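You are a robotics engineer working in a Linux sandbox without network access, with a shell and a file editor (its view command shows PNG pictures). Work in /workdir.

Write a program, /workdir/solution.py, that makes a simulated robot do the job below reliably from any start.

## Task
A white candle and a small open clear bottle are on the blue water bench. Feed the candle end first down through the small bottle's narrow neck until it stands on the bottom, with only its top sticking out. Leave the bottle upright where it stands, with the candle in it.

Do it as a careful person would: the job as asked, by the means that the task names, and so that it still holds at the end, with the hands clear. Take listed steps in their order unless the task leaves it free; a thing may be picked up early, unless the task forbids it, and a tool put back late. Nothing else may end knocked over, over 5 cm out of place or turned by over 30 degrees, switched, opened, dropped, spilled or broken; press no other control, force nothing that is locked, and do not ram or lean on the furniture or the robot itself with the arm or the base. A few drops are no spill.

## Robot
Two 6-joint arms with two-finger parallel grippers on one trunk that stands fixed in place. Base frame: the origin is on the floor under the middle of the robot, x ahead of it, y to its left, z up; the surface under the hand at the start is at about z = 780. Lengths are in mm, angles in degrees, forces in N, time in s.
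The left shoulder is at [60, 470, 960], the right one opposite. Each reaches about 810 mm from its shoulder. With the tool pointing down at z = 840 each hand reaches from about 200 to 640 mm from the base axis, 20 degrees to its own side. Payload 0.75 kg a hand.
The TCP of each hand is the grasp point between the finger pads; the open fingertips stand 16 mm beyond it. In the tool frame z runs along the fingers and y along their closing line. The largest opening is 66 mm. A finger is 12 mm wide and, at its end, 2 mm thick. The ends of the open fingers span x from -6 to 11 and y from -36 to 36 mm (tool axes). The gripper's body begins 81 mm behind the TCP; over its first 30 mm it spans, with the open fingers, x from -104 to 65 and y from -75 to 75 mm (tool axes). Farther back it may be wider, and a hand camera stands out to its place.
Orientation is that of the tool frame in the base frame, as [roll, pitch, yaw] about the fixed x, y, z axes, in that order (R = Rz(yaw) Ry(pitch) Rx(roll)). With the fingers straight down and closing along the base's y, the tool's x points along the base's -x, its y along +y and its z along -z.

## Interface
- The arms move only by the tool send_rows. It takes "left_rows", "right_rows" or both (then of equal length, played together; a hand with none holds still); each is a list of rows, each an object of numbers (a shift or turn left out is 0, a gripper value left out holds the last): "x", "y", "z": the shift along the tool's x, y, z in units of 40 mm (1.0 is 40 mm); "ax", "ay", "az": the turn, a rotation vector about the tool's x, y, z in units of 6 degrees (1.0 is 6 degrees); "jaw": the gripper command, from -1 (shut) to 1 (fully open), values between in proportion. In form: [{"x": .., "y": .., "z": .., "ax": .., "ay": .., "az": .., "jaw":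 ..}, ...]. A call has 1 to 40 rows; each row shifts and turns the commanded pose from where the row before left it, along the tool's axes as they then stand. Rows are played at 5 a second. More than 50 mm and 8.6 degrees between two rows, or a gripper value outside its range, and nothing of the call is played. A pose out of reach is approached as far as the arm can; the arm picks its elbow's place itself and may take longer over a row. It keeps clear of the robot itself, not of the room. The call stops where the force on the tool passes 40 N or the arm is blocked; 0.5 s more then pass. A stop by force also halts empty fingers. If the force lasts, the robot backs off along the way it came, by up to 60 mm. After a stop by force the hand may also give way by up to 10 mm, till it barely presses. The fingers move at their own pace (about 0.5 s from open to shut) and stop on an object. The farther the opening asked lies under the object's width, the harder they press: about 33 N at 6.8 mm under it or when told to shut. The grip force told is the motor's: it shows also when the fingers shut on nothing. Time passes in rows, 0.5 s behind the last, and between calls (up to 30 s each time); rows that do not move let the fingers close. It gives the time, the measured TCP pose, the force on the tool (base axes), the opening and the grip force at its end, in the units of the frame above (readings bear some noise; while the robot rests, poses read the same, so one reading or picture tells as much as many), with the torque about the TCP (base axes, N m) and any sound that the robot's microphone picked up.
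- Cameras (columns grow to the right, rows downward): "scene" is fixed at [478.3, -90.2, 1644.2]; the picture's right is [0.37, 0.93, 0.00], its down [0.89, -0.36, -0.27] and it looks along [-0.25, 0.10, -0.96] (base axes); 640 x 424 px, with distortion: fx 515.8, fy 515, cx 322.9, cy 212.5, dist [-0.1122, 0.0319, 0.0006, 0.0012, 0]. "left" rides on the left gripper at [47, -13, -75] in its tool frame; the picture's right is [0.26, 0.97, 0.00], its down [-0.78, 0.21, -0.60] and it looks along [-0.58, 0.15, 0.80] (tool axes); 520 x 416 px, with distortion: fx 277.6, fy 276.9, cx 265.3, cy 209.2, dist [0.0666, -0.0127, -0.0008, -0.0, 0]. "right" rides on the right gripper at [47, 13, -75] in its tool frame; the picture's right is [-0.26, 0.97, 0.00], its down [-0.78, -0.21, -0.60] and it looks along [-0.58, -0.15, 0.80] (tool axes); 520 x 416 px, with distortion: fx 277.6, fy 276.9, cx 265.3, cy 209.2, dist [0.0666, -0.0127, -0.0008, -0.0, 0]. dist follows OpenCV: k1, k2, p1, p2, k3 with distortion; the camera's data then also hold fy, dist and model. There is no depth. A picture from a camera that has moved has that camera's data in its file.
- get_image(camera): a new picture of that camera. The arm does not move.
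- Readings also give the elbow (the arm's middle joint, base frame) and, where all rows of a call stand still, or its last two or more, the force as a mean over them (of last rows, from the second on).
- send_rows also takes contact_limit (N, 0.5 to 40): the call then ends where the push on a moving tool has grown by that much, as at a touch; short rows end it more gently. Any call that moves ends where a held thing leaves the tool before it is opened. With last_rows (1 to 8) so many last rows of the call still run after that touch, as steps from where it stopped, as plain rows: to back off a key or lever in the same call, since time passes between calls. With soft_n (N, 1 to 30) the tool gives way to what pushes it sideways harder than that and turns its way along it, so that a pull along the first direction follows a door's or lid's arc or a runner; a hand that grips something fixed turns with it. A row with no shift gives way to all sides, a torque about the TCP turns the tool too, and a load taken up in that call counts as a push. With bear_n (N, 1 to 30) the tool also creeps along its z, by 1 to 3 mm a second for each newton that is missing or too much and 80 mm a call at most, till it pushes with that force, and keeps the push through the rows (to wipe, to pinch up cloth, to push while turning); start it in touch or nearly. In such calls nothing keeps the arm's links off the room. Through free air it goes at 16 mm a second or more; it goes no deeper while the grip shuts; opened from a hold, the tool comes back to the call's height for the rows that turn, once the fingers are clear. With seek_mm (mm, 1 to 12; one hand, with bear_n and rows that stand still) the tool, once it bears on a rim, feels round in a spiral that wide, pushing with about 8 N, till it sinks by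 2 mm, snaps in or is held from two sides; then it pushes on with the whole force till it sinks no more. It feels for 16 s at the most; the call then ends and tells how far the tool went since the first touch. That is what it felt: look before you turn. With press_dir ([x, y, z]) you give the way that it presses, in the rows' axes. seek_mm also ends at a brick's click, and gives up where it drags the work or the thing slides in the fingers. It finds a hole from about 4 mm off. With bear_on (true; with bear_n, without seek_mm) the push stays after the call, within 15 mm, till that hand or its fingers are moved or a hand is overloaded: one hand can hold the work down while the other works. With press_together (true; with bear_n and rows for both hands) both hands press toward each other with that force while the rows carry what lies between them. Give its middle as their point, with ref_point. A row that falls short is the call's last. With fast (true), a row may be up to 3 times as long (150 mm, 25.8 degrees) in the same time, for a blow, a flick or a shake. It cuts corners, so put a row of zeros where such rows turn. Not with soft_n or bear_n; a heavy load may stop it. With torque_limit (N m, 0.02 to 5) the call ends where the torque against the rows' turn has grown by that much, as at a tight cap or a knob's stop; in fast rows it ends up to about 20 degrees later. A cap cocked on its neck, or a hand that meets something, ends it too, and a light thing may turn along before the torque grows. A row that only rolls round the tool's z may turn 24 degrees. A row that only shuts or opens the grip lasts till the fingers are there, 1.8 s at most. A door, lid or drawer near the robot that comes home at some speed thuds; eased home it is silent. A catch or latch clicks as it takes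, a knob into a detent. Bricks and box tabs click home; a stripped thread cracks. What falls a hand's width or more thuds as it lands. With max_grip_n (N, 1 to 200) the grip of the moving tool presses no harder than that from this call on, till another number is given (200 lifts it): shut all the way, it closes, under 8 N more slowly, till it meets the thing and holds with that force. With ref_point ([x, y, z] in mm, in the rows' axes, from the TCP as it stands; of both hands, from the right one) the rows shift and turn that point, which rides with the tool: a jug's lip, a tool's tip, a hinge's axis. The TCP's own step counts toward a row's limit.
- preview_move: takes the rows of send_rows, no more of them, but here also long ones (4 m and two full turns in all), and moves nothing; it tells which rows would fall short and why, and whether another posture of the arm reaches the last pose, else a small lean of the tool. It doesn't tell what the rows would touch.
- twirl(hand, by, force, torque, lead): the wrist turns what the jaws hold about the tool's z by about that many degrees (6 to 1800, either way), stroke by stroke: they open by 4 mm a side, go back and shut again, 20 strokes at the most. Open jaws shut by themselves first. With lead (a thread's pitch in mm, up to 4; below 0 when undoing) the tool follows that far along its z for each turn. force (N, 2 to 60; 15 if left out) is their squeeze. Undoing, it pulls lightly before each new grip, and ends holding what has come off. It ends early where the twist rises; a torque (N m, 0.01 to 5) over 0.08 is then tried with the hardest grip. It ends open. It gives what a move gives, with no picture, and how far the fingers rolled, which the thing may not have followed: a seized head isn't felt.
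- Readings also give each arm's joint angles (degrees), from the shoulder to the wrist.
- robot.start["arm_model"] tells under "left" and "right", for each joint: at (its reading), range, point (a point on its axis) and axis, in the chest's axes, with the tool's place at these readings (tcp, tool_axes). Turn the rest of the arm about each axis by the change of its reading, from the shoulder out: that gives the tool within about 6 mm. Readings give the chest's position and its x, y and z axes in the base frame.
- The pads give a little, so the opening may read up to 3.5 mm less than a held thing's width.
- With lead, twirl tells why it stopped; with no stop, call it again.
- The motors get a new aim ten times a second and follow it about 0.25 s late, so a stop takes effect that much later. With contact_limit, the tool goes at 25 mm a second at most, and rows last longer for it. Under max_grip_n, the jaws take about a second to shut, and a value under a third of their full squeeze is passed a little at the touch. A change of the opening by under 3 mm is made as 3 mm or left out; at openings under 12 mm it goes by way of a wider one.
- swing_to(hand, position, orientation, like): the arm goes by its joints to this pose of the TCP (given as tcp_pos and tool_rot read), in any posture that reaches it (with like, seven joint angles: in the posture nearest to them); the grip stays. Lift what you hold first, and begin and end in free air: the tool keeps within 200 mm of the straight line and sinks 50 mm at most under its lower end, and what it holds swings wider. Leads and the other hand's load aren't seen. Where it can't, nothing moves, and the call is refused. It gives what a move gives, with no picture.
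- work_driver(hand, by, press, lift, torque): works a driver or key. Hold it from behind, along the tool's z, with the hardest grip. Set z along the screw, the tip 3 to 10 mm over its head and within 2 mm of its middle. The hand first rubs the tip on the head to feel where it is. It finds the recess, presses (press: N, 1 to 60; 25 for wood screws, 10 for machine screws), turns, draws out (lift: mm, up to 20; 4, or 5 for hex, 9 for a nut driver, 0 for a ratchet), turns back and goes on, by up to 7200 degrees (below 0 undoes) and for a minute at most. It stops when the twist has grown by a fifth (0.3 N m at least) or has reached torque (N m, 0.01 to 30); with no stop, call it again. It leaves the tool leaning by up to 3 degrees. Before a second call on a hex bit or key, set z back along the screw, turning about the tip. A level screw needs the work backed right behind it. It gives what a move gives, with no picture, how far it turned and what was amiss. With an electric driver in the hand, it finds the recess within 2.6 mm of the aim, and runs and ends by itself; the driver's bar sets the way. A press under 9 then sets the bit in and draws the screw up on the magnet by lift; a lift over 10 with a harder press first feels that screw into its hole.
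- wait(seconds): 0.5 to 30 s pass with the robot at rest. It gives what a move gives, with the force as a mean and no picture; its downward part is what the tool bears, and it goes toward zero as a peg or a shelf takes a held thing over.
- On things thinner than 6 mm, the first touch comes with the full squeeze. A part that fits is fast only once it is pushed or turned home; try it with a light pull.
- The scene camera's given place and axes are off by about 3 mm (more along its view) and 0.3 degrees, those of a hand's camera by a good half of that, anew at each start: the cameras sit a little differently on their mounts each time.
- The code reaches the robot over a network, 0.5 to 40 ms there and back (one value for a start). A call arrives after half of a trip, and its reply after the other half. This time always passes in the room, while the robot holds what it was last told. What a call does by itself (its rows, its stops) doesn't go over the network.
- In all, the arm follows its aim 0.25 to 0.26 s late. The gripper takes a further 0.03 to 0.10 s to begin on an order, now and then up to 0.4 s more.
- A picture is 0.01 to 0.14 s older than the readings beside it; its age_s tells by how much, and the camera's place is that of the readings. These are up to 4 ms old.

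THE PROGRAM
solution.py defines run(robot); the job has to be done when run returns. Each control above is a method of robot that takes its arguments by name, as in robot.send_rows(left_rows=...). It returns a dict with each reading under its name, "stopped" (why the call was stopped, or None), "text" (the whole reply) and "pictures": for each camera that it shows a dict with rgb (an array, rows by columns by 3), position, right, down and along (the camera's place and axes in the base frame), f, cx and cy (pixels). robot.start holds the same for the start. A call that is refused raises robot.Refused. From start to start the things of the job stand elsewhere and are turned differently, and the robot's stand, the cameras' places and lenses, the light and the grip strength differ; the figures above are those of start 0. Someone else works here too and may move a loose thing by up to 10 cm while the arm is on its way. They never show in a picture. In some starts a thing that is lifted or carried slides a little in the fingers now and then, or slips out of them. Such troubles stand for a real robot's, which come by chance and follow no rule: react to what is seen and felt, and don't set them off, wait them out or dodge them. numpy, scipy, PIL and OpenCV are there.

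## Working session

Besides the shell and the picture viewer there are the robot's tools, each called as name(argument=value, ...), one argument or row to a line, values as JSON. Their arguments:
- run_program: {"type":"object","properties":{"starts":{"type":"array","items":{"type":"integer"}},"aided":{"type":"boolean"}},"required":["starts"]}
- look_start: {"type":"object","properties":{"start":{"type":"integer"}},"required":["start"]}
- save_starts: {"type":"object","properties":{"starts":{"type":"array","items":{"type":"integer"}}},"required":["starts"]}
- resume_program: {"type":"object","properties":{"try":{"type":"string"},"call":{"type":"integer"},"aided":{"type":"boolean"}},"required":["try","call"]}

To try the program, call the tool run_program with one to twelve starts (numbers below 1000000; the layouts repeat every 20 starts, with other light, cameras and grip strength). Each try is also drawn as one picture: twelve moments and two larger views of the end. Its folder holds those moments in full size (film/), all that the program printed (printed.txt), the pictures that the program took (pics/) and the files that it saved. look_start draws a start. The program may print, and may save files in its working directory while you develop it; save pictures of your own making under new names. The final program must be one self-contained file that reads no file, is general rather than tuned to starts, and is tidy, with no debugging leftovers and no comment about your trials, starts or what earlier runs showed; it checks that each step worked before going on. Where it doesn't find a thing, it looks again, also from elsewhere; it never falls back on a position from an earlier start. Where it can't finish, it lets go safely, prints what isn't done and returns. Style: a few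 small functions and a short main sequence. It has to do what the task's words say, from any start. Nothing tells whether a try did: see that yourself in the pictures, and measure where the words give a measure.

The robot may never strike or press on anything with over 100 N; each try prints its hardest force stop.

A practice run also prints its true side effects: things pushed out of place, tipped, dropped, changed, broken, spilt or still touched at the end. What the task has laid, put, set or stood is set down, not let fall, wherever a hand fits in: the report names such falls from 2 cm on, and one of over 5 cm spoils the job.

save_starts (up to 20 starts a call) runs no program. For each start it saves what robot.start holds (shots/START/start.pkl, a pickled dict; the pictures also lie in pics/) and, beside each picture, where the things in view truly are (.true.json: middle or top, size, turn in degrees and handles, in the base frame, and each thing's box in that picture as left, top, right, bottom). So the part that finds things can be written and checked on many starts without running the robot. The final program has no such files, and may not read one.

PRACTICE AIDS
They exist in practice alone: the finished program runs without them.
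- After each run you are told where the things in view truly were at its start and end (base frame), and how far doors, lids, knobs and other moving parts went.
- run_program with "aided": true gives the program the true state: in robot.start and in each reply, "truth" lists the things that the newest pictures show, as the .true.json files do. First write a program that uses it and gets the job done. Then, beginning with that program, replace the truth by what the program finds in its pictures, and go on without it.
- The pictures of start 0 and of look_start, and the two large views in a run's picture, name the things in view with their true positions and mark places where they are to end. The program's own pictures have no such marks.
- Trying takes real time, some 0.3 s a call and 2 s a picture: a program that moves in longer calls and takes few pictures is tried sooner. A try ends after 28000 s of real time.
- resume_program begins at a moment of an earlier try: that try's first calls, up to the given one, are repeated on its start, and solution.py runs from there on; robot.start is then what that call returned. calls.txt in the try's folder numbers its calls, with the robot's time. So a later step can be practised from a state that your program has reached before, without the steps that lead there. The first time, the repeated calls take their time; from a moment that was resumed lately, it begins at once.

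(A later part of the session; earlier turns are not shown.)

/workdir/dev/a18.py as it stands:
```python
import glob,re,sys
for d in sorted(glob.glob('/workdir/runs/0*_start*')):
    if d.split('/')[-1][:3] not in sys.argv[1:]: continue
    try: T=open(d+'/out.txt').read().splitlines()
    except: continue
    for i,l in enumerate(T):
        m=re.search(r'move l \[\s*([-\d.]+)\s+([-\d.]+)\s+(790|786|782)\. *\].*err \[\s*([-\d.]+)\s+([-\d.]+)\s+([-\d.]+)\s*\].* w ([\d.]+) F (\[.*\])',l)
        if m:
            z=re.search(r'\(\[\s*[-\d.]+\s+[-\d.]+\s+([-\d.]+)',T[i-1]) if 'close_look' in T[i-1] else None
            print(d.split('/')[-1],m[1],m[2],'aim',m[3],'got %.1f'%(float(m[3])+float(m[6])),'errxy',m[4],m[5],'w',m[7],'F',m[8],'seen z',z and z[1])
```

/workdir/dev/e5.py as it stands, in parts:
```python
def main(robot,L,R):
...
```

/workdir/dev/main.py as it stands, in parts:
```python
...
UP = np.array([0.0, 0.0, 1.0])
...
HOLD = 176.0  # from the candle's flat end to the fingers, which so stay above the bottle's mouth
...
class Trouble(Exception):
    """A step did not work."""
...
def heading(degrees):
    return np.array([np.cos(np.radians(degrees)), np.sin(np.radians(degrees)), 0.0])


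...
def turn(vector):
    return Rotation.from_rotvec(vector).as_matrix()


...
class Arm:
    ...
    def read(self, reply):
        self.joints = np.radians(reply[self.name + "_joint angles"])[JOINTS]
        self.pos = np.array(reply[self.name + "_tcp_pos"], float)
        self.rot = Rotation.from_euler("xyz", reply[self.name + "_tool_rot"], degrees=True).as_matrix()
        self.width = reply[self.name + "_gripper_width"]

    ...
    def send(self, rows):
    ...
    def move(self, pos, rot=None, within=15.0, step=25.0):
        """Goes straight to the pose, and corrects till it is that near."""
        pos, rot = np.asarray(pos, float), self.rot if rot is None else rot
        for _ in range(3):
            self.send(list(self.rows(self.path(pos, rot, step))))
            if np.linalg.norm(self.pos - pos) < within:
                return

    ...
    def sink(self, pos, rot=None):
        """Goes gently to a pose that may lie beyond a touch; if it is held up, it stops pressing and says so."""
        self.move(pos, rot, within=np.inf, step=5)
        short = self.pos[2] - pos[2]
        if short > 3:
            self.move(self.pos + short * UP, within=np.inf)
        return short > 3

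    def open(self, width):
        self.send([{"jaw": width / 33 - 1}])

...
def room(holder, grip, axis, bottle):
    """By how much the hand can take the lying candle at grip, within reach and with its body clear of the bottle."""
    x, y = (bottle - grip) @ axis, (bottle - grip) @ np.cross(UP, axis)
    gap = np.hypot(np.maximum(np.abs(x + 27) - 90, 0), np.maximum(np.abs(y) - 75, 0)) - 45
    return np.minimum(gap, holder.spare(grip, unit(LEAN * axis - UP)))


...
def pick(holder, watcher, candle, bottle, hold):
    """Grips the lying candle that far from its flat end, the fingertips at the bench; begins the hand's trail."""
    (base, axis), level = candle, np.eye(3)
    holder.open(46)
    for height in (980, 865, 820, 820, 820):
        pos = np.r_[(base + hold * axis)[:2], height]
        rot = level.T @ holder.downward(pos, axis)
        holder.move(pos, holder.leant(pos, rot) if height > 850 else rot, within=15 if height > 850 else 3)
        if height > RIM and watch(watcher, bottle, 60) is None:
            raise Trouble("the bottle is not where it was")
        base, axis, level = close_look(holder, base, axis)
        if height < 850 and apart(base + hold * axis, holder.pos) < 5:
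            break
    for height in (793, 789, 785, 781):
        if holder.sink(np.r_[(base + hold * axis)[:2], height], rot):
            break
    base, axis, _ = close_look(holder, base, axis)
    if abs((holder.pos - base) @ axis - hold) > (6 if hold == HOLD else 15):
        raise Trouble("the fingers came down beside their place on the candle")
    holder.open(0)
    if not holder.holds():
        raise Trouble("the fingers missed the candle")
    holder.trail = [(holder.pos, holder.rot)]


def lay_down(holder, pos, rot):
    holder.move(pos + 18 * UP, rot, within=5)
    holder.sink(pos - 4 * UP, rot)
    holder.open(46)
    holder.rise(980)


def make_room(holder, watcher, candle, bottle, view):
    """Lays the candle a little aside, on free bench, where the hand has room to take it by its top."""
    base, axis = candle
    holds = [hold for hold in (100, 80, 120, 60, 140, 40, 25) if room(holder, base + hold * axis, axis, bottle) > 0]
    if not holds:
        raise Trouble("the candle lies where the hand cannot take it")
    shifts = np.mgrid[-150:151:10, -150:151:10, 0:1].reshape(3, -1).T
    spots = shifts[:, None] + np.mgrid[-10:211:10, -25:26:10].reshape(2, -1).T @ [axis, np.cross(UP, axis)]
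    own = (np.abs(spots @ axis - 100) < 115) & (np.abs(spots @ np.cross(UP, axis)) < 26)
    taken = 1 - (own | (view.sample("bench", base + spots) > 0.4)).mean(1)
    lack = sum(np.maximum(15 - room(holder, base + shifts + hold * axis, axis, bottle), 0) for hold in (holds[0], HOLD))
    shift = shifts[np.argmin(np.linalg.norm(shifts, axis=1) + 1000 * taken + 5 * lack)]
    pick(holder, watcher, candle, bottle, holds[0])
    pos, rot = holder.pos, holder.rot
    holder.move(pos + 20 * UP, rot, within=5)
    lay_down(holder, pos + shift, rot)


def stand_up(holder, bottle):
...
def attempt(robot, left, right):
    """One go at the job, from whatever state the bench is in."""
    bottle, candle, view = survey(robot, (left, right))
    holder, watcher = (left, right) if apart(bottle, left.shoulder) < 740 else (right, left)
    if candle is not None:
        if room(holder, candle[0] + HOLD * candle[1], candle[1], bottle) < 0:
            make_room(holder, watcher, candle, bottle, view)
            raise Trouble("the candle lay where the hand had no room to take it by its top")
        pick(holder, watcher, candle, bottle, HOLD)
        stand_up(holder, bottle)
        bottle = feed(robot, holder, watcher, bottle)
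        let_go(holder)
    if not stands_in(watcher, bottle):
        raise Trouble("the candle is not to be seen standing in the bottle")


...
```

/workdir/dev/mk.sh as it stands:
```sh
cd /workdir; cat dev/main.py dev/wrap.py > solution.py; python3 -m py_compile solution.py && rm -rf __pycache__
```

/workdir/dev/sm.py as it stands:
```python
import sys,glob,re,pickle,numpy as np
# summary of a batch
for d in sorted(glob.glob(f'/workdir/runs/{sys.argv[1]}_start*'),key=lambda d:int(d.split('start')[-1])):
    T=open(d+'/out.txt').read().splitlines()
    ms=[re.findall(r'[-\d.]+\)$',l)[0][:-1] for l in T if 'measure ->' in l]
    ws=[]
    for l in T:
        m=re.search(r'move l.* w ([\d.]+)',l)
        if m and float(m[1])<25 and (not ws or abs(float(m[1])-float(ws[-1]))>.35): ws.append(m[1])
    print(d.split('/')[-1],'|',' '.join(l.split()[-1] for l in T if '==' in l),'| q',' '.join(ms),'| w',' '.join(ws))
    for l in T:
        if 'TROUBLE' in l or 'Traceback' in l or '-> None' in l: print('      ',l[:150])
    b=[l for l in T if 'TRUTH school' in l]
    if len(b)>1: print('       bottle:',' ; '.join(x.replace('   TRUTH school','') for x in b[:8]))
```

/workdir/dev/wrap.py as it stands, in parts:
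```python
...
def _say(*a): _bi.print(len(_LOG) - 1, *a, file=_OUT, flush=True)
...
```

run_program(
  starts=[18,4,15,11,17,12],
  aided=true,
)

```text
start 18: the program ran to its end; ended at 120 s after 80 calls; force stops 0; side effects: none; picture: runs/011_start18/film.png
truly, at the start (base frame, mm): candle middle [320.0, 170.0, 789.0], turned 0.0 degrees; school bottle top [301.0, 16.0, 784.0], turned -170.0 degrees; school water bottle middle [301.0, 16.0, 860.0], turned -170.0 degrees; urn tap lever middle [435.0, -240.0, 953.0], turned to 0.0 degrees (shut 0.0, open 60.0); catch basin middle [420.0, 420.0, 815.0], turned 134.0 degrees; bottle cap middle [300.0, -170.0, 788.0], turned -90.0 degrees; urn heat dial middle [482.0, -180.0, 831.0], turned to 180.0 degrees (shut 180.0, open 0.0); bottled water with its pump middle [607.0, 90.0, 960.0], turned -90.0 degrees; hand-wash bucket middle [627.0, 420.0, 1080.0], turned -90.0 degrees; bucket riser middle [650.0, 420.0, 870.0], turned -90.0 degrees; urn middle [565.0, -240.0, 975.0], turned -90.0 degrees
truly, at the end (base frame, mm): candle middle [304.0, 17.0, 884.0], turned 2.0 degrees; urn tap lever middle [435.0, -240.0, 953.0], turned to 0.0 degrees (shut 0.0, open 60.0); catch basin middle [420.0, 420.0, 815.0], turned 134.0 degrees; bottle cap middle [300.0, -170.0, 788.0], turned -90.0 degrees; urn heat dial middle [482.0, -180.0, 831.0], turned to 180.0 degrees (shut 180.0, open 0.0); school water bottle middle [301.0, 16.0, 860.0], turned -170.0 degrees; urn middle [565.0, -240.0, 975.0], turned -90.0 degrees; bucket riser middle [650.0, 420.0, 870.0], turned -90.0 degrees
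truly, parts that move: urn tap lever turns from 0 (shut) to 60 (open) degrees: 0 at the start, 0 to 0 on the way, 0 at the end; urn heat dial turns from 180 (shut) to 0 (open) degrees: 180 at the start, 180 to 180 on the way, 180 at the end; hand-wash bucket tap turns from 0 (shut) to 90 (open) degrees: 0 at the start, 0 to 0 on the way, 0 at the end
The candle stands in the bottle.

start 4: the program ran to its end; ended at 122 s after 85 calls; force stops 0; side effects: none; picture: runs/011_start4/film.png
truly, at the start (base frame, mm): candle middle [320.0, 170.0, 789.0], turned 0.0 degrees; school bottle top [326.0, -7.0, 784.0], turned -172.0 degrees; school water bottle middle [326.0, -7.0, 860.0], turned -172.0 degrees; bottle cap middle [300.0, -170.0, 788.0], turned -90.0 degrees; urn heat dial middle [482.0, -180.0, 831.0], turned to 180.0 degrees (shut 180.0, open 0.0); bottled water with its pump middle [607.0, 90.0, 960.0], turned -90.0 degrees; catch basin middle [420.0, 420.0, 815.0], turned 134.0 degrees; urn middle [565.0, -240.0, 975.0], turned -90.0 degrees; hand-wash bucket middle [627.0, 420.0, 1080.0], turned -90.0 degrees
truly, at the end (base frame, mm): candle middle [328.0, -6.0, 884.0], turned -9.0 degrees; urn tap lever middle [435.0, -240.0, 953.0], turned to 0.0 degrees (shut 0.0, open 60.0); catch basin middle [420.0, 420.0, 815.0], turned 134.0 degrees; bottle cap middle [300.0, -170.0, 788.0], turned -90.0 degrees; urn heat dial middle [482.0, -180.0, 831.0], turned to 180.0 degrees (shut 180.0, open 0.0); blue drinking cup middle [321.0, 620.0, 833.0], turned -12.0 degrees; urn middle [565.0, -240.0, 975.0], turned -90.0 degrees; school water bottle middle [326.0, -7.0, 860.0], turned -172.0 degrees; bucket riser middle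 [650.0, 420.0, 870.0], turned -90.0 degrees
truly, parts that move: urn heat dial turns from 180 (shut) to 0 (open) degrees: 180 at the start, 180 to 180 on the way, 180 at the end; urn tap lever turns from 0 (shut) to 60 (open) degrees: 0 at the start, 0 to 0 on the way, 0 at the end; hand-wash bucket tap turns from 0 (shut) to 90 (open) degrees: 0 at the start, 0 to 0 on the way, 0 at the end
The candle stands in the bottle.

start 15: the program ran to its end; ended at 119 s after 81 calls; force stops 0; side effects: none; picture: runs/011_start15/film.png
truly, at the start (base frame, mm): candle middle [370.0, 70.0, 789.0], turned 0.0 degrees; school bottle top [382.0, -107.0, 784.0], turned 59.0 degrees; urn tap lever middle [485.0, -340.0, 953.0], turned to 0.0 degrees (shut 0.0, open 60.0); school water bottle middle [382.0, -107.0, 860.0], turned 59.0 degrees; urn heat dial middle [532.0, -280.0, 831.0], turned to 180.0 degrees (shut 180.0, open 0.0); bottle cap middle [350.0, -270.0, 788.0], turned -90.0 degrees; urn middle [615.0, -340.0, 975.0], turned -90.0 degrees; hand-wash bucket tap middle [545.0, 320.0, 1009.0], turned to 0.0 degrees (shut 0.0, open 90.0); catch basin middle [470.0, 320.0, 815.0], turned 134.0 degrees; bottled water with its pump middle [657.0, -10.0, 960.0], turned -90.0 degrees; hand-wash bucket middle [677.0, 320.0, 1080.0], turned -90.0 degrees; bucket riser middle [700.0, 320.0, 870.0], turned -90.0 degrees
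truly, at the end (base frame, mm): candle middle [386.0, -106.0, 884.0], turned 6.0 degrees; school bottle top [382.0, -107.0, 784.0], turned 59.0 degrees; urn tap lever middle [485.0, -340.0, 953.0], turned to 0.0 degrees (shut 0.0, open 60.0); hand-wash bucket tap middle [545.0, 320.0, 1009.0], turned to 0.0 degrees (shut 0.0, open 90.0); bottle cap middle [350.0, -270.0, 788.0], turned -90.0 degrees; blue drinking cup middle [371.0, 520.0, 833.0], turned -12.0 degrees; school water bottle middle [382.0, -107.0, 860.0], turned 59.0 degrees; catch basin middle [470.0, 320.0, 815.0], turned 134.0 degrees; urn heat dial middle [532.0, -280.0, 831.0], turned to 180.0 degrees (shut 180.0, open 0.0); urn middle [615.0, -340.0, 975.0], turned -90.0 degrees; hand-wash bucket middle [677.0, 320.0, 1080.0], turned -90.0 degrees
truly, parts that move: urn tap lever turns from 0 (shut) to 60 (open) degrees: 0 at the start, 0 to 0 on the way, 0 at the end; urn heat dial turns from 180 (shut) to 0 (open) degrees: 180 at the start, 180 to 180 on the way, 180 at the end; hand-wash bucket tap turns from 0 (shut) to 90 (open) degrees: 0 at the start, 0 to 0 on the way, 0 at the end; water treatment plunger slides from 0 (shut) to 16 (open) mm: -0 at the start, -0 to -0 on the way, -0 at the end
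The candle stands in the bottle.

start 11: the program ran to its end; ended at 112 s after 75 calls; force stops 0; side effects: none; picture: runs/011_start11/film.png
truly, at the start (base frame, mm): candle middle [370.0, 170.0, 789.0], turned 0.0 degrees; school bottle top [379.0, -47.0, 784.0], turned 95.0 degrees; school water bottle middle [379.0, -47.0, 860.0], turned 95.0 degrees; urn tap lever middle [485.0, -240.0, 953.0], turned to 0.0 degrees (shut 0.0, open 60.0); bottle cap middle [350.0, -170.0, 788.0], turned -90.0 degrees; urn heat dial middle [532.0, -180.0, 831.0], turned to 180.0 degrees (shut 180.0, open 0.0); catch basin middle [470.0, 420.0, 815.0], turned 134.0 degrees; urn lid middle [641.0, -240.0, 1187.0], turned -90.0 degrees; bottled water with its pump middle [657.0, 90.0, 960.0], turned -90.0 degrees; urn middle [615.0, -240.0, 975.0], turned -90.0 degrees; hand-wash bucket middle [677.0, 420.0, 1080.0], turned -90.0 degrees; bucket riser middle [700.0, 420.0, 870.0], turned -90.0 degrees
truly, at the end (base frame, mm): candle middle [378.0, -46.0, 884.0], turned 16.0 degrees; urn tap lever middle [485.0, -240.0, 953.0], turned to 0.0 degrees (shut 0.0, open 60.0); bottle cap middle [350.0, -170.0, 788.0], turned -90.0 degrees; catch basin middle [470.0, 420.0, 815.0], turned 134.0 degrees; school water bottle middle [379.0, -47.0, 860.0], turned 95.0 degrees; urn heat dial middle [532.0, -180.0, 831.0], turned to 180.0 degrees (shut 180.0, open 0.0); blue drinking cup middle [371.0, 620.0, 833.0], turned -12.0 degrees; urn lid middle [641.0, -240.0, 1187.0], turned -90.0 degrees; urn middle [615.0, -240.0, 975.0], turned -90.0 degrees; hand-wash bucket middle [677.0, 420.0, 1080.0], turned -90.0 degrees
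truly, parts that move: urn tap lever turns from 0 (shut) to 60 (open) degrees: 0 at the start, 0 to 0 on the way, 0 at the end; urn heat dial turns from 180 (shut) to 0 (open) degrees: 180 at the start, 180 to 180 on the way, 180 at the end; hand-wash bucket tap turns from 0 (shut) to 90 (open) degrees: 0 at the start, 0 to 0 on the way, 0 at the end
The candle stands in the bottle.

start 17: the program ran to its end; ended at 88 s after 61 calls; force stops 0; side effects: none; picture: runs/011_start17/film.png
truly, at the start (base frame, mm): candle middle [420.0, 120.0, 789.0], turned 0.0 degrees; school bottle top [433.0, -73.0, 784.0], turned -39.0 degrees; school water bottle middle [433.0, -73.0, 860.0], turned -39.0 degrees; bottle cap middle [400.0, -220.0, 788.0], turned -90.0 degrees; urn tap lever middle [535.0, -290.0, 953.0], turned to 0.0 degrees (shut 0.0, open 60.0); hand-wash bucket tap middle [595.0, 370.0, 1009.0], turned to 0.0 degrees (shut 0.0, open 90.0); catch basin middle [520.0, 370.0, 815.0], turned 134.0 degrees; urn heat dial middle [582.0, -230.0, 831.0], turned to 180.0 degrees (shut 180.0, open 0.0); bottled water with its pump middle [707.0, 40.0, 960.0], turned -90.0 degrees
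truly, at the end (base frame, mm): candle middle [433.0, -74.0, 884.0], turned 13.0 degrees; school bottle top [433.0, -73.0, 784.0], turned -39.0 degrees; urn tap lever middle [535.0, -290.0, 953.0], turned to 0.0 degrees (shut 0.0, open 60.0); bottle cap middle [400.0, -220.0, 788.0], turned -90.0 degrees; hand-wash bucket tap middle [595.0, 370.0, 1009.0], turned to 0.0 degrees (shut 0.0, open 90.0); catch basin middle [520.0, 370.0, 815.0], turned 134.0 degrees; blue drinking cup middle [421.0, 570.0, 833.0], turned -12.0 degrees; school water bottle middle [433.0, -73.0, 860.0], turned -39.0 degrees; urn heat dial middle [582.0, -230.0, 831.0], turned to 180.0 degrees (shut 180.0, open 0.0)
truly, parts that move: urn tap lever turns from 0 (shut) to 60 (open) degrees: 0 at the start, 0 to 0 on the way, 0 at the end; hand-wash bucket tap turns from 0 (shut) to 90 (open) degrees: 0 at the start, 0 to 0 on the way, 0 at the end; urn heat dial turns from 180 (shut) to 0 (open) degrees: 180 at the start, 180 to 180 on the way, 180 at the end
The candle stands in the bottle.

start 12: the program ran to its end; ended at 126 s after 86 calls; force stops 0; side effects: none; picture: runs/011_start12/film.png
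truly, at the start (base frame, mm): candle middle [370.0, 70.0, 789.0], turned 0.0 degrees; school bottle top [393.0, -102.0, 784.0], turned -141.0 degrees; school water bottle middle [393.0, -102.0, 860.0], turned -141.0 degrees; bottle cap middle [350.0, -270.0, 788.0], turned -90.0 degrees; urn heat dial middle [532.0, -280.0, 831.0], turned to 180.0 degrees (shut 180.0, open 0.0); hand-wash bucket tap middle [545.0, 320.0, 1009.0], turned to 0.0 degrees (shut 0.0, open 90.0); catch basin middle [470.0, 320.0, 815.0], turned 134.0 degrees; bottled water with its pump middle [657.0, -10.0, 960.0], turned -90.0 degrees; urn middle [615.0, -340.0, 975.0], turned -90.0 degrees; hand-wash bucket middle [677.0, 320.0, 1080.0], turned -90.0 degrees; bucket riser middle [700.0, 320.0, 870.0], turned -90.0 degrees; blue drinking cup middle [371.0, 520.0, 833.0], turned -12.0 degrees
truly, at the end (base frame, mm): candle middle [393.0, -102.0, 884.0], turned 11.0 degrees; school bottle top [393.0, -102.0, 784.0], turned -141.0 degrees; urn tap lever middle [485.0, -340.0, 953.0], turned to 0.0 degrees (shut 0.0, open 60.0); hand-wash bucket tap middle [545.0, 320.0, 1009.0], turned to 0.0 degrees (shut 0.0, open 90.0); bottle cap middle [350.0, -270.0, 788.0], turned -90.0 degrees; blue drinking cup middle [371.0, 520.0, 833.0], turned -12.0 degrees; catch basin middle [470.0, 320.0, 815.0], turned 134.0 degrees; school water bottle middle [393.0, -102.0, 860.0], turned -141.0 degrees; urn heat dial middle [532.0, -280.0, 831.0], turned to 180.0 degrees (shut 180.0, open 0.0); urn middle [615.0, -340.0, 975.0], turned -90.0 degrees; hand-wash bucket middle [677.0, 320.0, 1080.0], turned -90.0 degrees
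truly, parts that move: urn heat dial turns from 180 (shut) to 0 (open) degrees: 180 at the start, 180 to 180 on the way, 180 at the end; hand-wash bucket tap turns from 0 (shut) to 90 (open) degrees: 0 at the start, 0 to 0 on the way, 0 at the end; urn tap lever turns from 0 (shut) to 60 (open) degrees: 0 at the start, 0 to 0 on the way, 0 at the end; water treatment plunger slides from 0 (shut) to 16 (open) mm: -0 at the start, -0 to -0 on the way, -0 at the end
The candle stands in the bottle.
```

```bash
cd /workdir/dev && python3 sm.py 011; cd ..; python3 dev/a18.py 011; sed -n 1,75p runs/011_start18/out.txt | cut -c1-170
```

```text
011_start4 | survey make_room pick put_back put_back survey pick stand_up feed let_go | q 0.95 0.96 0.99 0.86 0.68 0.65 0.64 0.92 | w 19.2
       24 TROUBLE the candle lay where the hand had no room to take it by its top
011_start11 | survey pick stand_up put_back put_back survey pick stand_up feed let_go | q 0.99 0.99 0.94 0.84 0.84 0.72 0.62 1.00 | w 19.4
       17 TROUBLE stopped in row 5 (left hand): the held thing left the tool; the commanded pose is now the measured one
011_start12 | survey make_room pick put_back put_back survey pick stand_up feed let_go | q 1.00 1.00 0.95 0.79 0.84 0.83 0.78 0.89 | w 19.2
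       26 TROUBLE the candle lay where the hand had no room to take it by its top
011_start15 | survey make_room pick put_back put_back survey pick stand_up feed let_go | q 1.00 0.87 0.95 0.80 0.89 0.77 0.81 0.89 | w 19.3
       23 TROUBLE the candle lay where the hand had no room to take it by its top
011_start17 | survey pick stand_up feed let_go | q 0.99 0.99 0.96 0.91 0.78 0.79 0.73 0.78 | w 19.6
011_start18 | survey make_room pick put_back put_back survey pick stand_up feed let_go | q 0.94 0.94 0.91 0.72 0.75 0.73 0.68 0.73 | w 19.5
       23 TROUBLE the candle lay where the hand had no room to take it by its top
0 == survey
1    TRUTH school [301.0, 16.0, 860.0] -170.0 0
1 move l [ 344.2  237.9 1030. ] calls 1 err [-1.5  0.9 -1.2] [-0.1  0.   0. ] w 65.9 F [-0.9, 2.0, -10.0] t 1.4
2 move l [ 260.  330. 1080.] calls 1 err [ 0.7 -0.9  2.5] [-0.4 -0.6  0.1] w 65.9 F [9.5, -8.4, 6.5] t 3.5
3 move r [ 260. -330. 1080.] calls 1 err [-1.8 -2.3  1.6] [ 0.7 -0.3 -0.2] w 65.9 F [8.5, 7.1, 5.8] t 6.8
4    TRUTH candle [320.0, 170.0, 789.0] 0.0 90
4    find_bottle -> [308.6  12.7 780. ]
4    find_candle -> ([326.6 265.4 789. ] [   0. -100.    0.])
4 == make_room
4 == pick
6 move l [326.7 165.4 980. ] calls 1 err [-0.  -1.  -7.8] [ 0.9  1.1 -0.5] w 46.1 F [-9.9, 11.3, -3.0] t 13.1
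7 move r [ 213.6 -151.8 1060. ] calls 1 err [ 1.2  2.1 -9.4] [-0.7  0.3 -0.2] w 65.9 F [-4.3, -11.7, -3.8] t 15.7
9    close_look -> ([311.5 264.5 788.1] [   3. -100.   -0.] M)
10 move l [314.5 164.6 865. ] calls 1 err [2.5 2.1 0.9] [-0.  -0.2  0.2] w 46.1 F [3.5, -2.7, 6.3] t 17.8
11    close_look -> ([314.3 271.4 786.9] [   5. -100.   -0.] M)
12 move l [319.  171.5 820. ] calls 1 err [ 0.2  1.2 -0.7] [ 0.4 -0.1  0.2] w 46.1 F [2.5, -4.0, 6.4] t 19.2
13    close_look -> ([315.6 275.8 786.2] [   5. -100.    0.] M)
14 move l [320.9 175.9 793. ] calls 1 err [-0.4 -4.1  5.6] [-0.3 -0.  -0. ] w 46.7 F [1.2, -0.2, 18.6] t 21.4
15 move l [320.5 171.8 804.2] calls 1 err [ 1.6 -2.1  0.1] [-0.8 -0.5 -0.3] w 46.1 F [4.2, -5.0, -8.4] t 22.5
16    close_look -> ([316.1 278.2 786.2] [   6. -100.    0.] M)
19 move l [322.1 169.9 825.1] calls 2 err [ 1.5 -0.9  0.2] [ 0.2  0.  -0.1] w 19.5 F [1.4, -3.1, -7.6] t 25.8
20 move l [322.1 219.9 823.1] calls 1 err [ 0.1 -3.   0.9] [-0.4 -0.1 -0.3] w 19.5 F [11.5, -10.5, -4.9] t 27.3
21 move l [322.1 219.9 801.1] calls 1 err [0.  0.1 2.8] [-0.6 -0.2  0.1] w 19.5 F [-0.8, -1.2, 22.0] t 29.2
23 move l [321.4 221.4 980. ] calls 1 err [-0.3  1.6  0.3] [ 0.  -0.2  0.2] w 46.4 F [-0.4, 1.0, -9.0] t 32.7
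23 TROUBLE the candle lay where the hand had no room to take it by its top
23 == put_back
24 == put_back
25 == survey
26 move l [ 321.3  223.2 1030. ] calls 1 err [-1.2 -2.8 -2.3] [0. 0. 0.] w 65.9 F [0.2, 1.8, -9.6] t 35.7
27 move l [ 260.  330. 1080.] calls 1 err [ 0.  -0.3  2.3] [-0.6 -0.5 -0.3] w 65.9 F [9.5, -7.8, 6.3] t 41.0
28 move r [ 260. -330. 1080.] calls 1 err [-1.4 -6.1  4.3] [0.9 0.  0. ] w 65.9 F [10.4, 6.9, 4.9] t 43.6
29    TRUTH candle [321.0, 220.0, 789.0] 0.0 90
29    find_bottle -> [308.6  13.  780. ]
29    find_candle -> ([328.4 316.  789. ] [  -0. -100.   -0.])
29 == pick
31 move l [327.8 140.  980. ] calls 1 err [ 1.3  2.1 -7.1] [ 1.3  0.9 -0.2] w 46.1 F [-9.6, 12.6, -2.8] t 49.8
32 move r [ 213.6 -151.6 1060. ] calls 1 err [ 3.   1.1 -7. ] [-1.2  0.3 -0.2] w 65.9 F [-4.3, -11.5, -5.7] t 52.4
34    close_look -> ([310.4 323.8 789.3] [   3. -100.    0.] M)
35 move l [315.6 147.9 865. ] calls 1 err [ 1.8 -4.3  0.6] [-0.4 -0.   0.2] w 46.1 F [4.6, -2.3, 5.8] t 54.5
36    close_look -> ([312.9 325.6 787.2] [   4. -100.    0.] M)
37 move l [320.7 149.7 820. ] calls 1 err [-0.3  1.1 -1.6] [ 0.  -0.1 -0.2] w 46.1 F [3.0, -4.0, 5.8] t 55.9
38    close_look -> ([313.8 326.4 785.1] [   5. -100.    0.] M)
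39 move l [322.3 150.6 793. ] calls 1 err [-0.2  0.3  5.8] [-0.1 -0.1 -0.3] w 46.4 F [-1.6, 2.9, 18.4] t 58.1
40 move l [322.1 150.9 804.6] calls 1 err [ 0.2 -0.2 -5.5] [-0.  -0.   0.4] w 46.1 F [-0.5, 1.9, -8.9] t 59.2
41    close_look -> ([314.8 326.8 785.2] [   5. -100.   -0.] M)
42 == stand_up
43 move l [ 322.5  150.5 1000. ] calls 1 err [ 0.2  1.  -1.7] [ 0.1  0.3 -0.2] w 19.5 F [-2.1, 1.5, -10.5] t 63.3
44 move l [ 322.5  150.5 1161. ] calls 1 err [ 1.7 -0.8 -1.4] [0.4 0.2 0.2] w 19.5 F [2.3, -1.0, 5.2] t 67.2
44 == feed
45 move l [ 307.6   20.8 1160. ] calls 1 err [-2.4  0.7 -5.2] [ 0.3  0.1 -0. ] w 19.5 F [-7.7, 11.9, -3.2] t 69.3
46    TRUTH candle [296.0, 7.0, 1077.0] 3.0 3
47 move r [ 121.4  -20.  1060. ] calls 1 err [-0.1 -0.8 -2.8] [-0.2 -0.3  0.3] w 65.9 F [-0.6, -19.0, -9.5] t 72.2
48    TRUTH candle [297.0, 7.0, 1078.0] 3.0 3
48    measure -> ([307.2   7.  979.1] [ -3.  -3. 100.] 0.94)
48    next_height -> 952.00
49 move l [ 311.8   32.6 1127.2] calls 1 err [ 0.8 -0.   1.3] [-0.2 -0.5 -0.1] w 19.5 F [3.0, -3.0, 4.9] t 73.6
50    TRUTH candle [301.0, 16.0, 1051.0] 3.0 0
51 move r [ 213.6 -151.6 1060. ] calls 1 err [-1.6 -0.4  5.7] [ 0.9 -0.1 -0.2] w 65.9 F [5.5, 14.0, 4.7] t 76.5
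52    TRUTH candle [301.0, 16.0, 1050.0] 3.0 0
52    measure -> ([309.3  12.8 950.2] [  0.  -0. 100.] 0.94)
52    next_height -> 922.00
53 move l [ 311.3   32.8 1100.3] calls 1 err [ 2.9 -1.3 -1.1] [0.1 0.3 0.5] w 19.5 F [2.9, -2.3, 6.1] t 78.8
54    TRUTH candle [302.0, 15.0, 1022.0] 3.0 0
55 move r [ 121.4  -20.  1060. ] calls 1 err [-0.7 -0.6 -7.2] [-1.1 -0.2  0. ] w 65.9 F [-0.9, -11.5, -3.0] t 81.6
56    TRUTH candle [302.0, 15.0, 1021.0] 3.0 0
56    measure -> ([310.3  12.2 920.9] [  0.  -0. 100.] 0.91)
56    next_height -> 870.89
57 move l [ 311.7   32.5 1049.2] calls 1 err [-1.2 -1.2  0.2] [-0.  -0.3 -0.2] w 19.5 F [3.5, -3.4, 6.7] t 84.9
58    TRUTH candle [298.0, 14.0, 973.0] 3.0 1
59 move r [ 213.6 -151.6 1060. ] calls 1 err [0.4 0.2 1.3] [0.9 0.2 0.1] w 65.9 F [6.9, 13.0, 5.5] t 87.7
60    TRUTH candle [297.0, 15.0, 972.0] 3.0 0
60    measure -> ([303.8  10.3 878.1] [  1.   1. 100.] 0.72)
60    next_height -> 828.14
61 move l [312.9  31.8 999.7] calls 1 err [-0.1  0.3 -0.8] [-0.1  0.1 -0.1] w 19.5 F [0.6, -2.5, 3.0] t 91.0
62    TRUTH candle [300.0, 16.0, 923.0] 2.0 1
```

View /workdir/runs/011_start18/film.png

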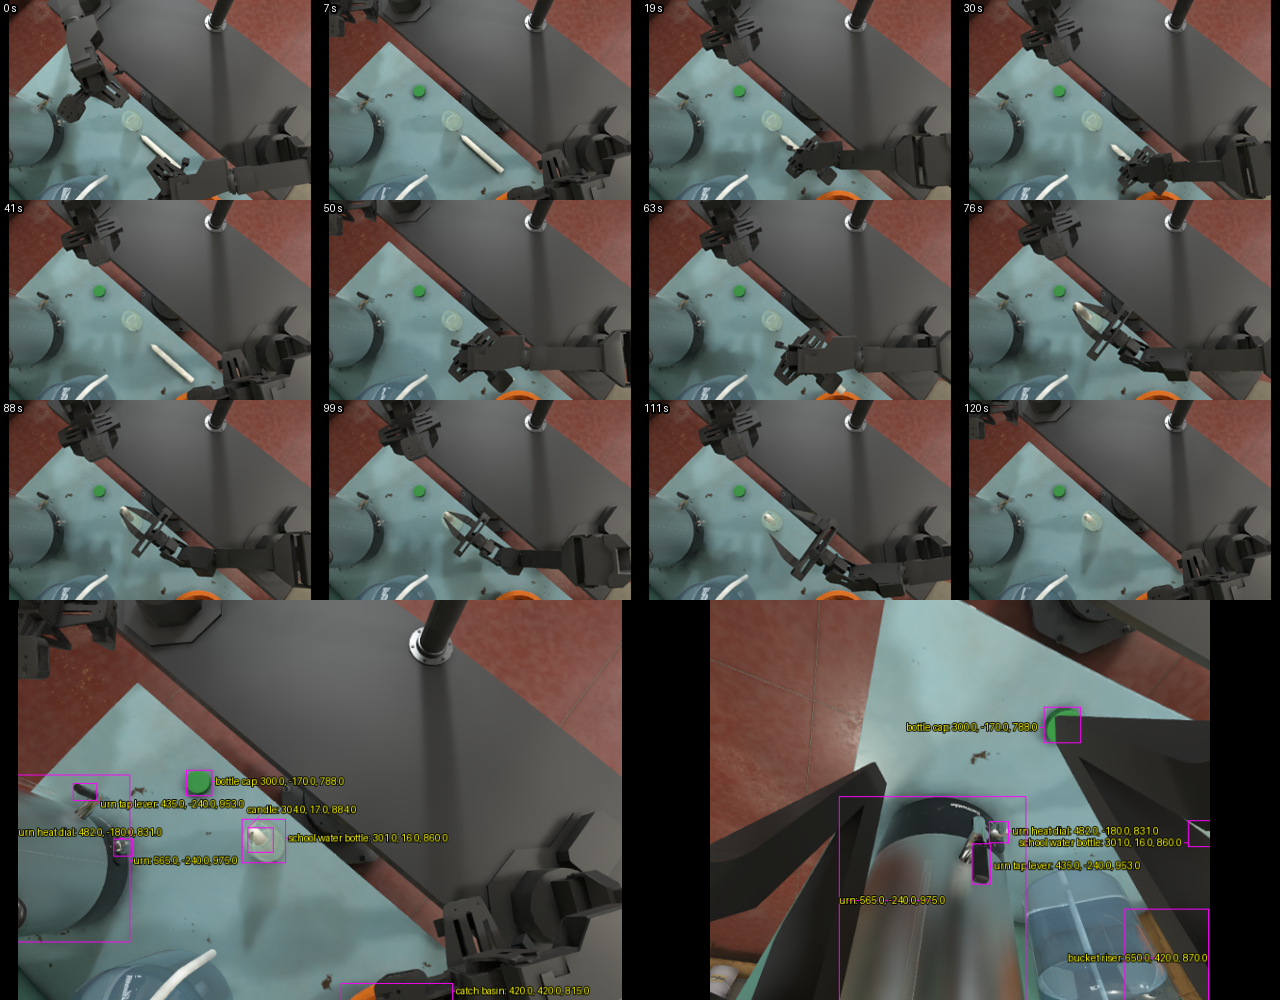

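```bash
cd /workdir; for d in runs/011_*; do echo $d; grep -A1 -E "move l \[.* (793|789|785)\. *\]" $d/out.txt | grep move | cut -c1-150; grep -B3 "== let_go" $d/out.txt | grep -v TRUTH | head -1; grep -E "move l" $d/out.txt | tail -5 | head -3| cut -c1-150; done
```

```text
runs/011_start11
13 move l [366.8  90.4 793. ] calls 1 err [ 0.8 -1.   3.7] [0.  0.2 0.4] w 45.6 F [3.4, -0.7, 12.4] t 19.7
14 move l [367.6  89.4 800.4] calls 1 err [-2.7 -0.4 -3.6] [ 0.1 -0.  -0.4] w 45.9 F [6.7, -6.4, -6.6] t 20.8
33 move l [361.8  87.  793. ] calls 1 err [-0.   0.3  3.6] [ 0.1 -0.2 -0.2] w 45.6 F [-1.5, 1.9, 12.9] t 50.1
34 move l [361.8  87.3 800.2] calls 1 err [-0.7  0.5 -3.6] [0.1 0.1 0.1] w 45.9 F [10.9, -10.9, -7.3] t 51.3
66 move r [ 187.8  -75.7 1060. ] calls 1 err [ 0.9  0.4 -7.1] [-0.6 -0.3  0.4] w 66.0 F [-2.2, -15.1, -7.1] t 96.3
63 move l [368.3 -44.3 953.8] calls 1 err [1.1 0.3 5.5] [-0.7 -0.5  0.2] w 19.4 F [-6.9, 9.6, 7.9] t 92.4
64 move l [369.4 -44.  964.8] calls 1 err [-1.5 -1.8 -5.1] [ 0.5  0.5 -0.3] w 19.4 F [3.3, -0.5, -9.3] t 93.5
69 move l [357.   23.  970.1] calls 1 err [-0.2 -0.3  1.9] [-0.3  0.4 -0. ] w 66.0 F [7.3, -10.2, -8.4] t 98.9
runs/011_start12
15 move l [369.9  74.5 793. ] calls 1 err [ 0.4 -0.8  2.1] [ 0.  -0.2 -0.2] w 46.3 F [2.5, -3.5, 11.7] t 22.1
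16 move l [369.9  74.5 789. ] calls 1 err [ 0.8 -0.8  6. ] [-0.4 -0.1 -0.1] w 46.3 F [3.0, -5.4, 19.6] t 23.5
17 move l [370.7  73.7 801. ] calls 1 err [ 0.5  0.3 -5.8] [0.  0.  0.2] w 46.1 F [2.9, -4.6, -6.0] t 24.6
42 move l [372.1  28.5 793. ] calls 1 err [ 0.9 -0.2  1.9] [-0.1  0.   0.2] w 46.1 F [-4.1, 7.4, 7.0] t 61.3
43 move l [372.1  28.5 789. ] calls 1 err [ 1.4 -0.2  5.8] [-0.3 -0.1  0.2] w 45.1 F [4.9, -4.1, 16.8] t 62.6
44 move l [373.5  28.3 800.6] calls 1 err [-1.1 -0.8 -5.6] [ 0.2 -0.  -0.2] w 46.1 F [-0.2, 1.8, -5.1] t 63.8
77 move r [ 201.6 -131.4 1060. ] calls 1 err [-1.6  0.4 -5.6] [-1.2  0.3  0.4] w 66.0 F [-2.6, -10.7, -5.4] t 109.9
74 move l [ 383.  -100.2  956.5] calls 1 err [ 0.9 -0.8  4.2] [-0.3  0.1 -0. ] w 19.2 F [-9.4, 13.7, 7.6] t 106.0
75 move l [ 383.9 -101.   964.9] calls 1 err [ 0.1 -0.4 -3.9] [ 0.5 -0.2  0. ] w 19.2 F [4.3, -6.1, -9.3] t 107.1
80 move l [373.4 -33.2 962.9] calls 1 err [-2.5 -0.5  0.3] [-0.3  0.1 -0.2] w 66.0 F [8.9, -12.4, -9.7] t 112.6
runs/011_start15
14 move l [372.6  78.4 793. ] calls 1 err [ 0.  -1.4  3.4] [-0.3  0.1 -0.1] w 46.2 F [2.9, -3.1, 12.9] t 20.7
15 move l [372.6  77.  799.8] calls 1 err [-0.3  0.8 -3. ] [0.2 0.1 0.4] w 45.9 F [5.6, -8.1, -5.8] t 21.9
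39 move l [373.3  23.6 793. ] calls 1 err [-0.7 -0.4  3.5] [ 0.1 -0.1 -0.4] w 46.2 F [3.1, -2.1, 12.2] t 56.1
40 move l [372.6  23.2 800. ] calls 1 err [ 0.3 -1.  -1.3] [ 0.   0.1 -0. ] w 45.9 F [-4.4, 5.0, -6.1] t 57.2
72 move r [ 196.2 -138.3 1060. ] calls 1 err [ 1.8  0.2 -3.4] [-0.8 -0.   0.2] w 66.1 F [-2.0, -13.2, -7.0] t 102.6
69 move l [382.8 -95.4 959.5] calls 1 err [0.3 0.3 5.2] [-0.4  0.1 -0.1] w 19.3 F [-10.2, 11.3, 8.3] t 98.6
70 move l [383.1 -95.1 969.9] calls 1 err [ 0.5 -0.2 -5.1] [ 0.3 -0.5  0.1] w 19.3 F [1.6, -1.6, -8.1] t 99.7
75 move l [376.  -26.7 967.2] calls 1 err [-0.4  0.2 -2.6] [-0.   0.5  0.1] w 66.1 F [10.1, -13.0, -10.0] t 105.4
runs/011_start17
14 move l [419.8  50.3 793. ] calls 1 err [-0.2 -0.8  3.8] [-0.4 -0.   0. ] w 46.2 F [1.1, 0.5, 11.7] t 20.4
15 move l [419.6  49.5 800.6] calls 1 err [-0.7  0.1 -3.6] [ 0.1  0.2 -0.1] w 46.1 F [13.8, -14.6, -5.8] t 21.5
52 move r [ 246.4 -106.9 1060. ] calls 1 err [ 0.   2.1 -7.4] [-0.9  0.1  0.1] w 66.0 F [-5.8, -16.5, -9.2] t 72.2
49 move l [434.1 -63.5 954.7] calls 1 err [-1.  -1.7  3.6] [ 0.2 -0.1 -0.3] w 19.6 F [-11.7, 11.9, 6.5] t 68.4
50 move l [433.1 -65.2 961.9] calls 1 err [-0.2  0.1 -3.2] [-0.1 -0.2 -0.2] w 19.6 F [-0.4, -0.8, -8.6] t 69.5
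55 move l [418.4   2.5 959.9] calls 1 err [-1.3 -0.7 -2.2] [ 0.3  0.5 -0. ] w 66.0 F [11.1, -11.9, -10.1] t 74.9
runs/011_start18
14 move l [320.9 175.9 793. ] calls 1 err [-0.4 -4.1  5.6] [-0.3 -0.  -0. ] w 46.7 F [1.2, -0.2, 18.6] t 21.4
15 move l [320.5 171.8 804.2] calls 1 err [ 1.6 -2.1  0.1] [-0.8 -0.5 -0.3] w 46.1 F [4.2, -5.0, -8.4] t 22.5
39 move l [322.3 150.6 793. ] calls 1 err [-0.2  0.3  5.8] [-0.1 -0.1 -0.3] w 46.4 F [-1.6, 2.9, 18.4] t 58.1
40 move l [322.1 150.9 804.6] calls 1 err [ 0.2 -0.2 -5.5] [-0.  -0.   0.4] w 46.1 F [-0.5, 1.9, -8.9] t 59.2
71 move r [ 121.4  -20.  1060. ] calls 1 err [-0.6  0.9 -6.3] [-0.6 -0.2  0.3] w 65.9 F [-0.8, -19.0, -9.1] t 103.3
65 move l [314.1  31.5 971. ] calls 1 err [ 0.2 -0.7 -0.4] [ 0.1  0.2 -0.1] w 19.5 F [-8.9, 8.3, 6.3] t 96.0
69 move l [314.3  31.7 958.1] calls 1 err [-0.2 -1.5  2.2] [-0.3 -0.4 -0.1] w 19.5 F [-6.6, 5.8, 4.7] t 100.5
74 move l [306.4  99.  960.4] calls 1 err [-0.8  2.2  4.4] [-0.5 -0.1  0. ] w 65.9 F [7.7, -8.8, -10.1] t 106.1
runs/011_start4
15 move l [319.7 182.9 793. ] calls 1 err [1.  1.3 6.1] [-0.  -0.1 -0.4] w 46.5 F [3.7, 1.1, 24.9] t 20.8
16 move l [320.7 184.2 805.2] calls 1 err [ 0.2 -0.2 -6. ] [ 0.  -0.1  0.6] w 45.9 F [-0.2, 0.9, -10.3] t 21.9
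42 move l [318.8 129.  793. ] calls 1 err [ 2.2 -0.2  6.1] [ 0.1  0.  -0.3] w 46.2 F [1.4, 0.3, 17.3] t 58.0
43 move l [321.  128.8 805.2] calls 1 err [-0.5 -1.5 -5. ] [-0.   0.2  0.6] w 45.9 F [-2.8, 2.8, -9.9] t 59.1
76 move r [ 142.6  -41.  1060. ] calls 1 err [ 2.4  3.  -6.4] [-0.7 -0.3 -0.2] w 66.0 F [-1.6, -19.2, -9.7] t 105.7
73 move l [355.   17.4 972. ] calls 1 err [-0.1 -0.8  5.6] [-1.   0.  -0.1] w 18.9 F [-11.1, 8.6, 8.8] t 101.7
74 move l [354.9  16.6 983.2] calls 1 err [ 0.6 -0.4 -5.1] [0.3 0.  0. ] w 18.9 F [4.0, -1.6, -12.3] t 102.8
79 move l [346.8  83.8 977.8] calls 1 err [-1.8 -1.  -1.1] [-0.1  0.1 -0.1] w 66.0 F [9.2, -9.9, -11.0] t 108.5
```

```bash
cd /workdir && python3 - <<'E'
s=open('dev/main.py').read()
def rep(a,b):
    global s
    assert s.count(a)==1,(s.count(a),a)
    s=s.replace(a,b)
rep('''        short = self.pos[2] - pos[2]
        if short > 3:
            self.move(self.pos + short * UP, within=np.inf)
        return short > 3
''','''        short = self.pos - pos
        if short[2] > 3:
            self.send([dict(zip("xyz", (short @ self.rot / 40).tolist()))])
        return short[2] > 3
''')
rep("holder.sink(pos - 4 * UP, rot)","holder.sink(pos - 2 * UP, rot)")
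rep('''    (base, axis), level = candle, np.eye(3)
    holder.open(46)
''','''    (base, axis), level = candle, np.eye(3)
    if room(holder, base + hold * axis, axis, bottle) < 0:
        raise Trouble("the hand has no room to take the candle")
    holder.open(46)
''')
rep('''    """Lays the candle a little aside, on free bench, where the hand has room to take it by its top."""
    base, axis = candle
    holds = [hold for hold in (100, 80, 120, 60, 140, 40, 25) if room(holder, base + hold * axis, axis, bottle) > 0]
    if not holds:
        raise Trouble("the candle lies where the hand cannot take it")
''','''    """Lays the candle a little aside, on free bench, if the hand has no room to take it by its top."""
    base, axis = candle
    first = max((HOLD, 100, 80, 120, 60, 140, 40, 25), key=lambda hold: min(room(holder, base + hold * axis, axis, bottle), 0))
    if first == HOLD:
        return candle
''')
rep("for hold in (holds[0], HOLD))","for hold in (first, HOLD))")
rep('''    pick(holder, watcher, candle, bottle, holds[0])''','''    pick(holder, watcher, candle, bottle, first)''')
rep('''    lay_down(holder, pos + shift, rot)
''','''    lay_down(holder, pos + shift, rot)
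    return base + shift, axis
''')
rep('''        if room(holder, candle[0] + HOLD * candle[1], candle[1], bottle) < 0:
            make_room(holder, watcher, candle, bottle, view)
            raise Trouble("the candle lay where the hand had no room to take it by its top")
''','''        candle = make_room(holder, watcher, candle, bottle, view)
''')
open('dev/main.py','w').write(s)
E
cat > dev/x2.py <<'E'

# ===== fake disturbances: the first survey is wrong as if the thing had been moved after it
_survey = survey; _N = [0]
def survey(robot, arms):
    b, c, v = _survey(robot, arms); _N[0] += 1
    if _N[0] == 1:
        r = np.random.default_rng(int(abs(robot.start['left_tcp_pos'][0] * 10)) + 1)
        d = heading(r.uniform(0, 360)) * r.uniform(25, 100); kind = r.integers(3)
        _say('FAKE', ['candle', 'bottle', 'bottle late'][kind], d)
        if kind == 0: c = (c[0] + d, turn(UP * r.normal() * 0.3) @ c[1])
        if kind == 1: b = b + d
        if kind == 2: _LATE.append(d)
    return b, c, v
_LATE = []; _feed = feed
def feed(robot, holder, watcher, bottle):
    return _feed(robot, holder, watcher, bottle + (_LATE.pop() if _LATE else 0))
E
cat dev/main.py dev/wrap.py dev/x2.py > solution.py; python3 -m py_compile solution.py; rm -rf __pycache__
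```

```text
(no output)
```

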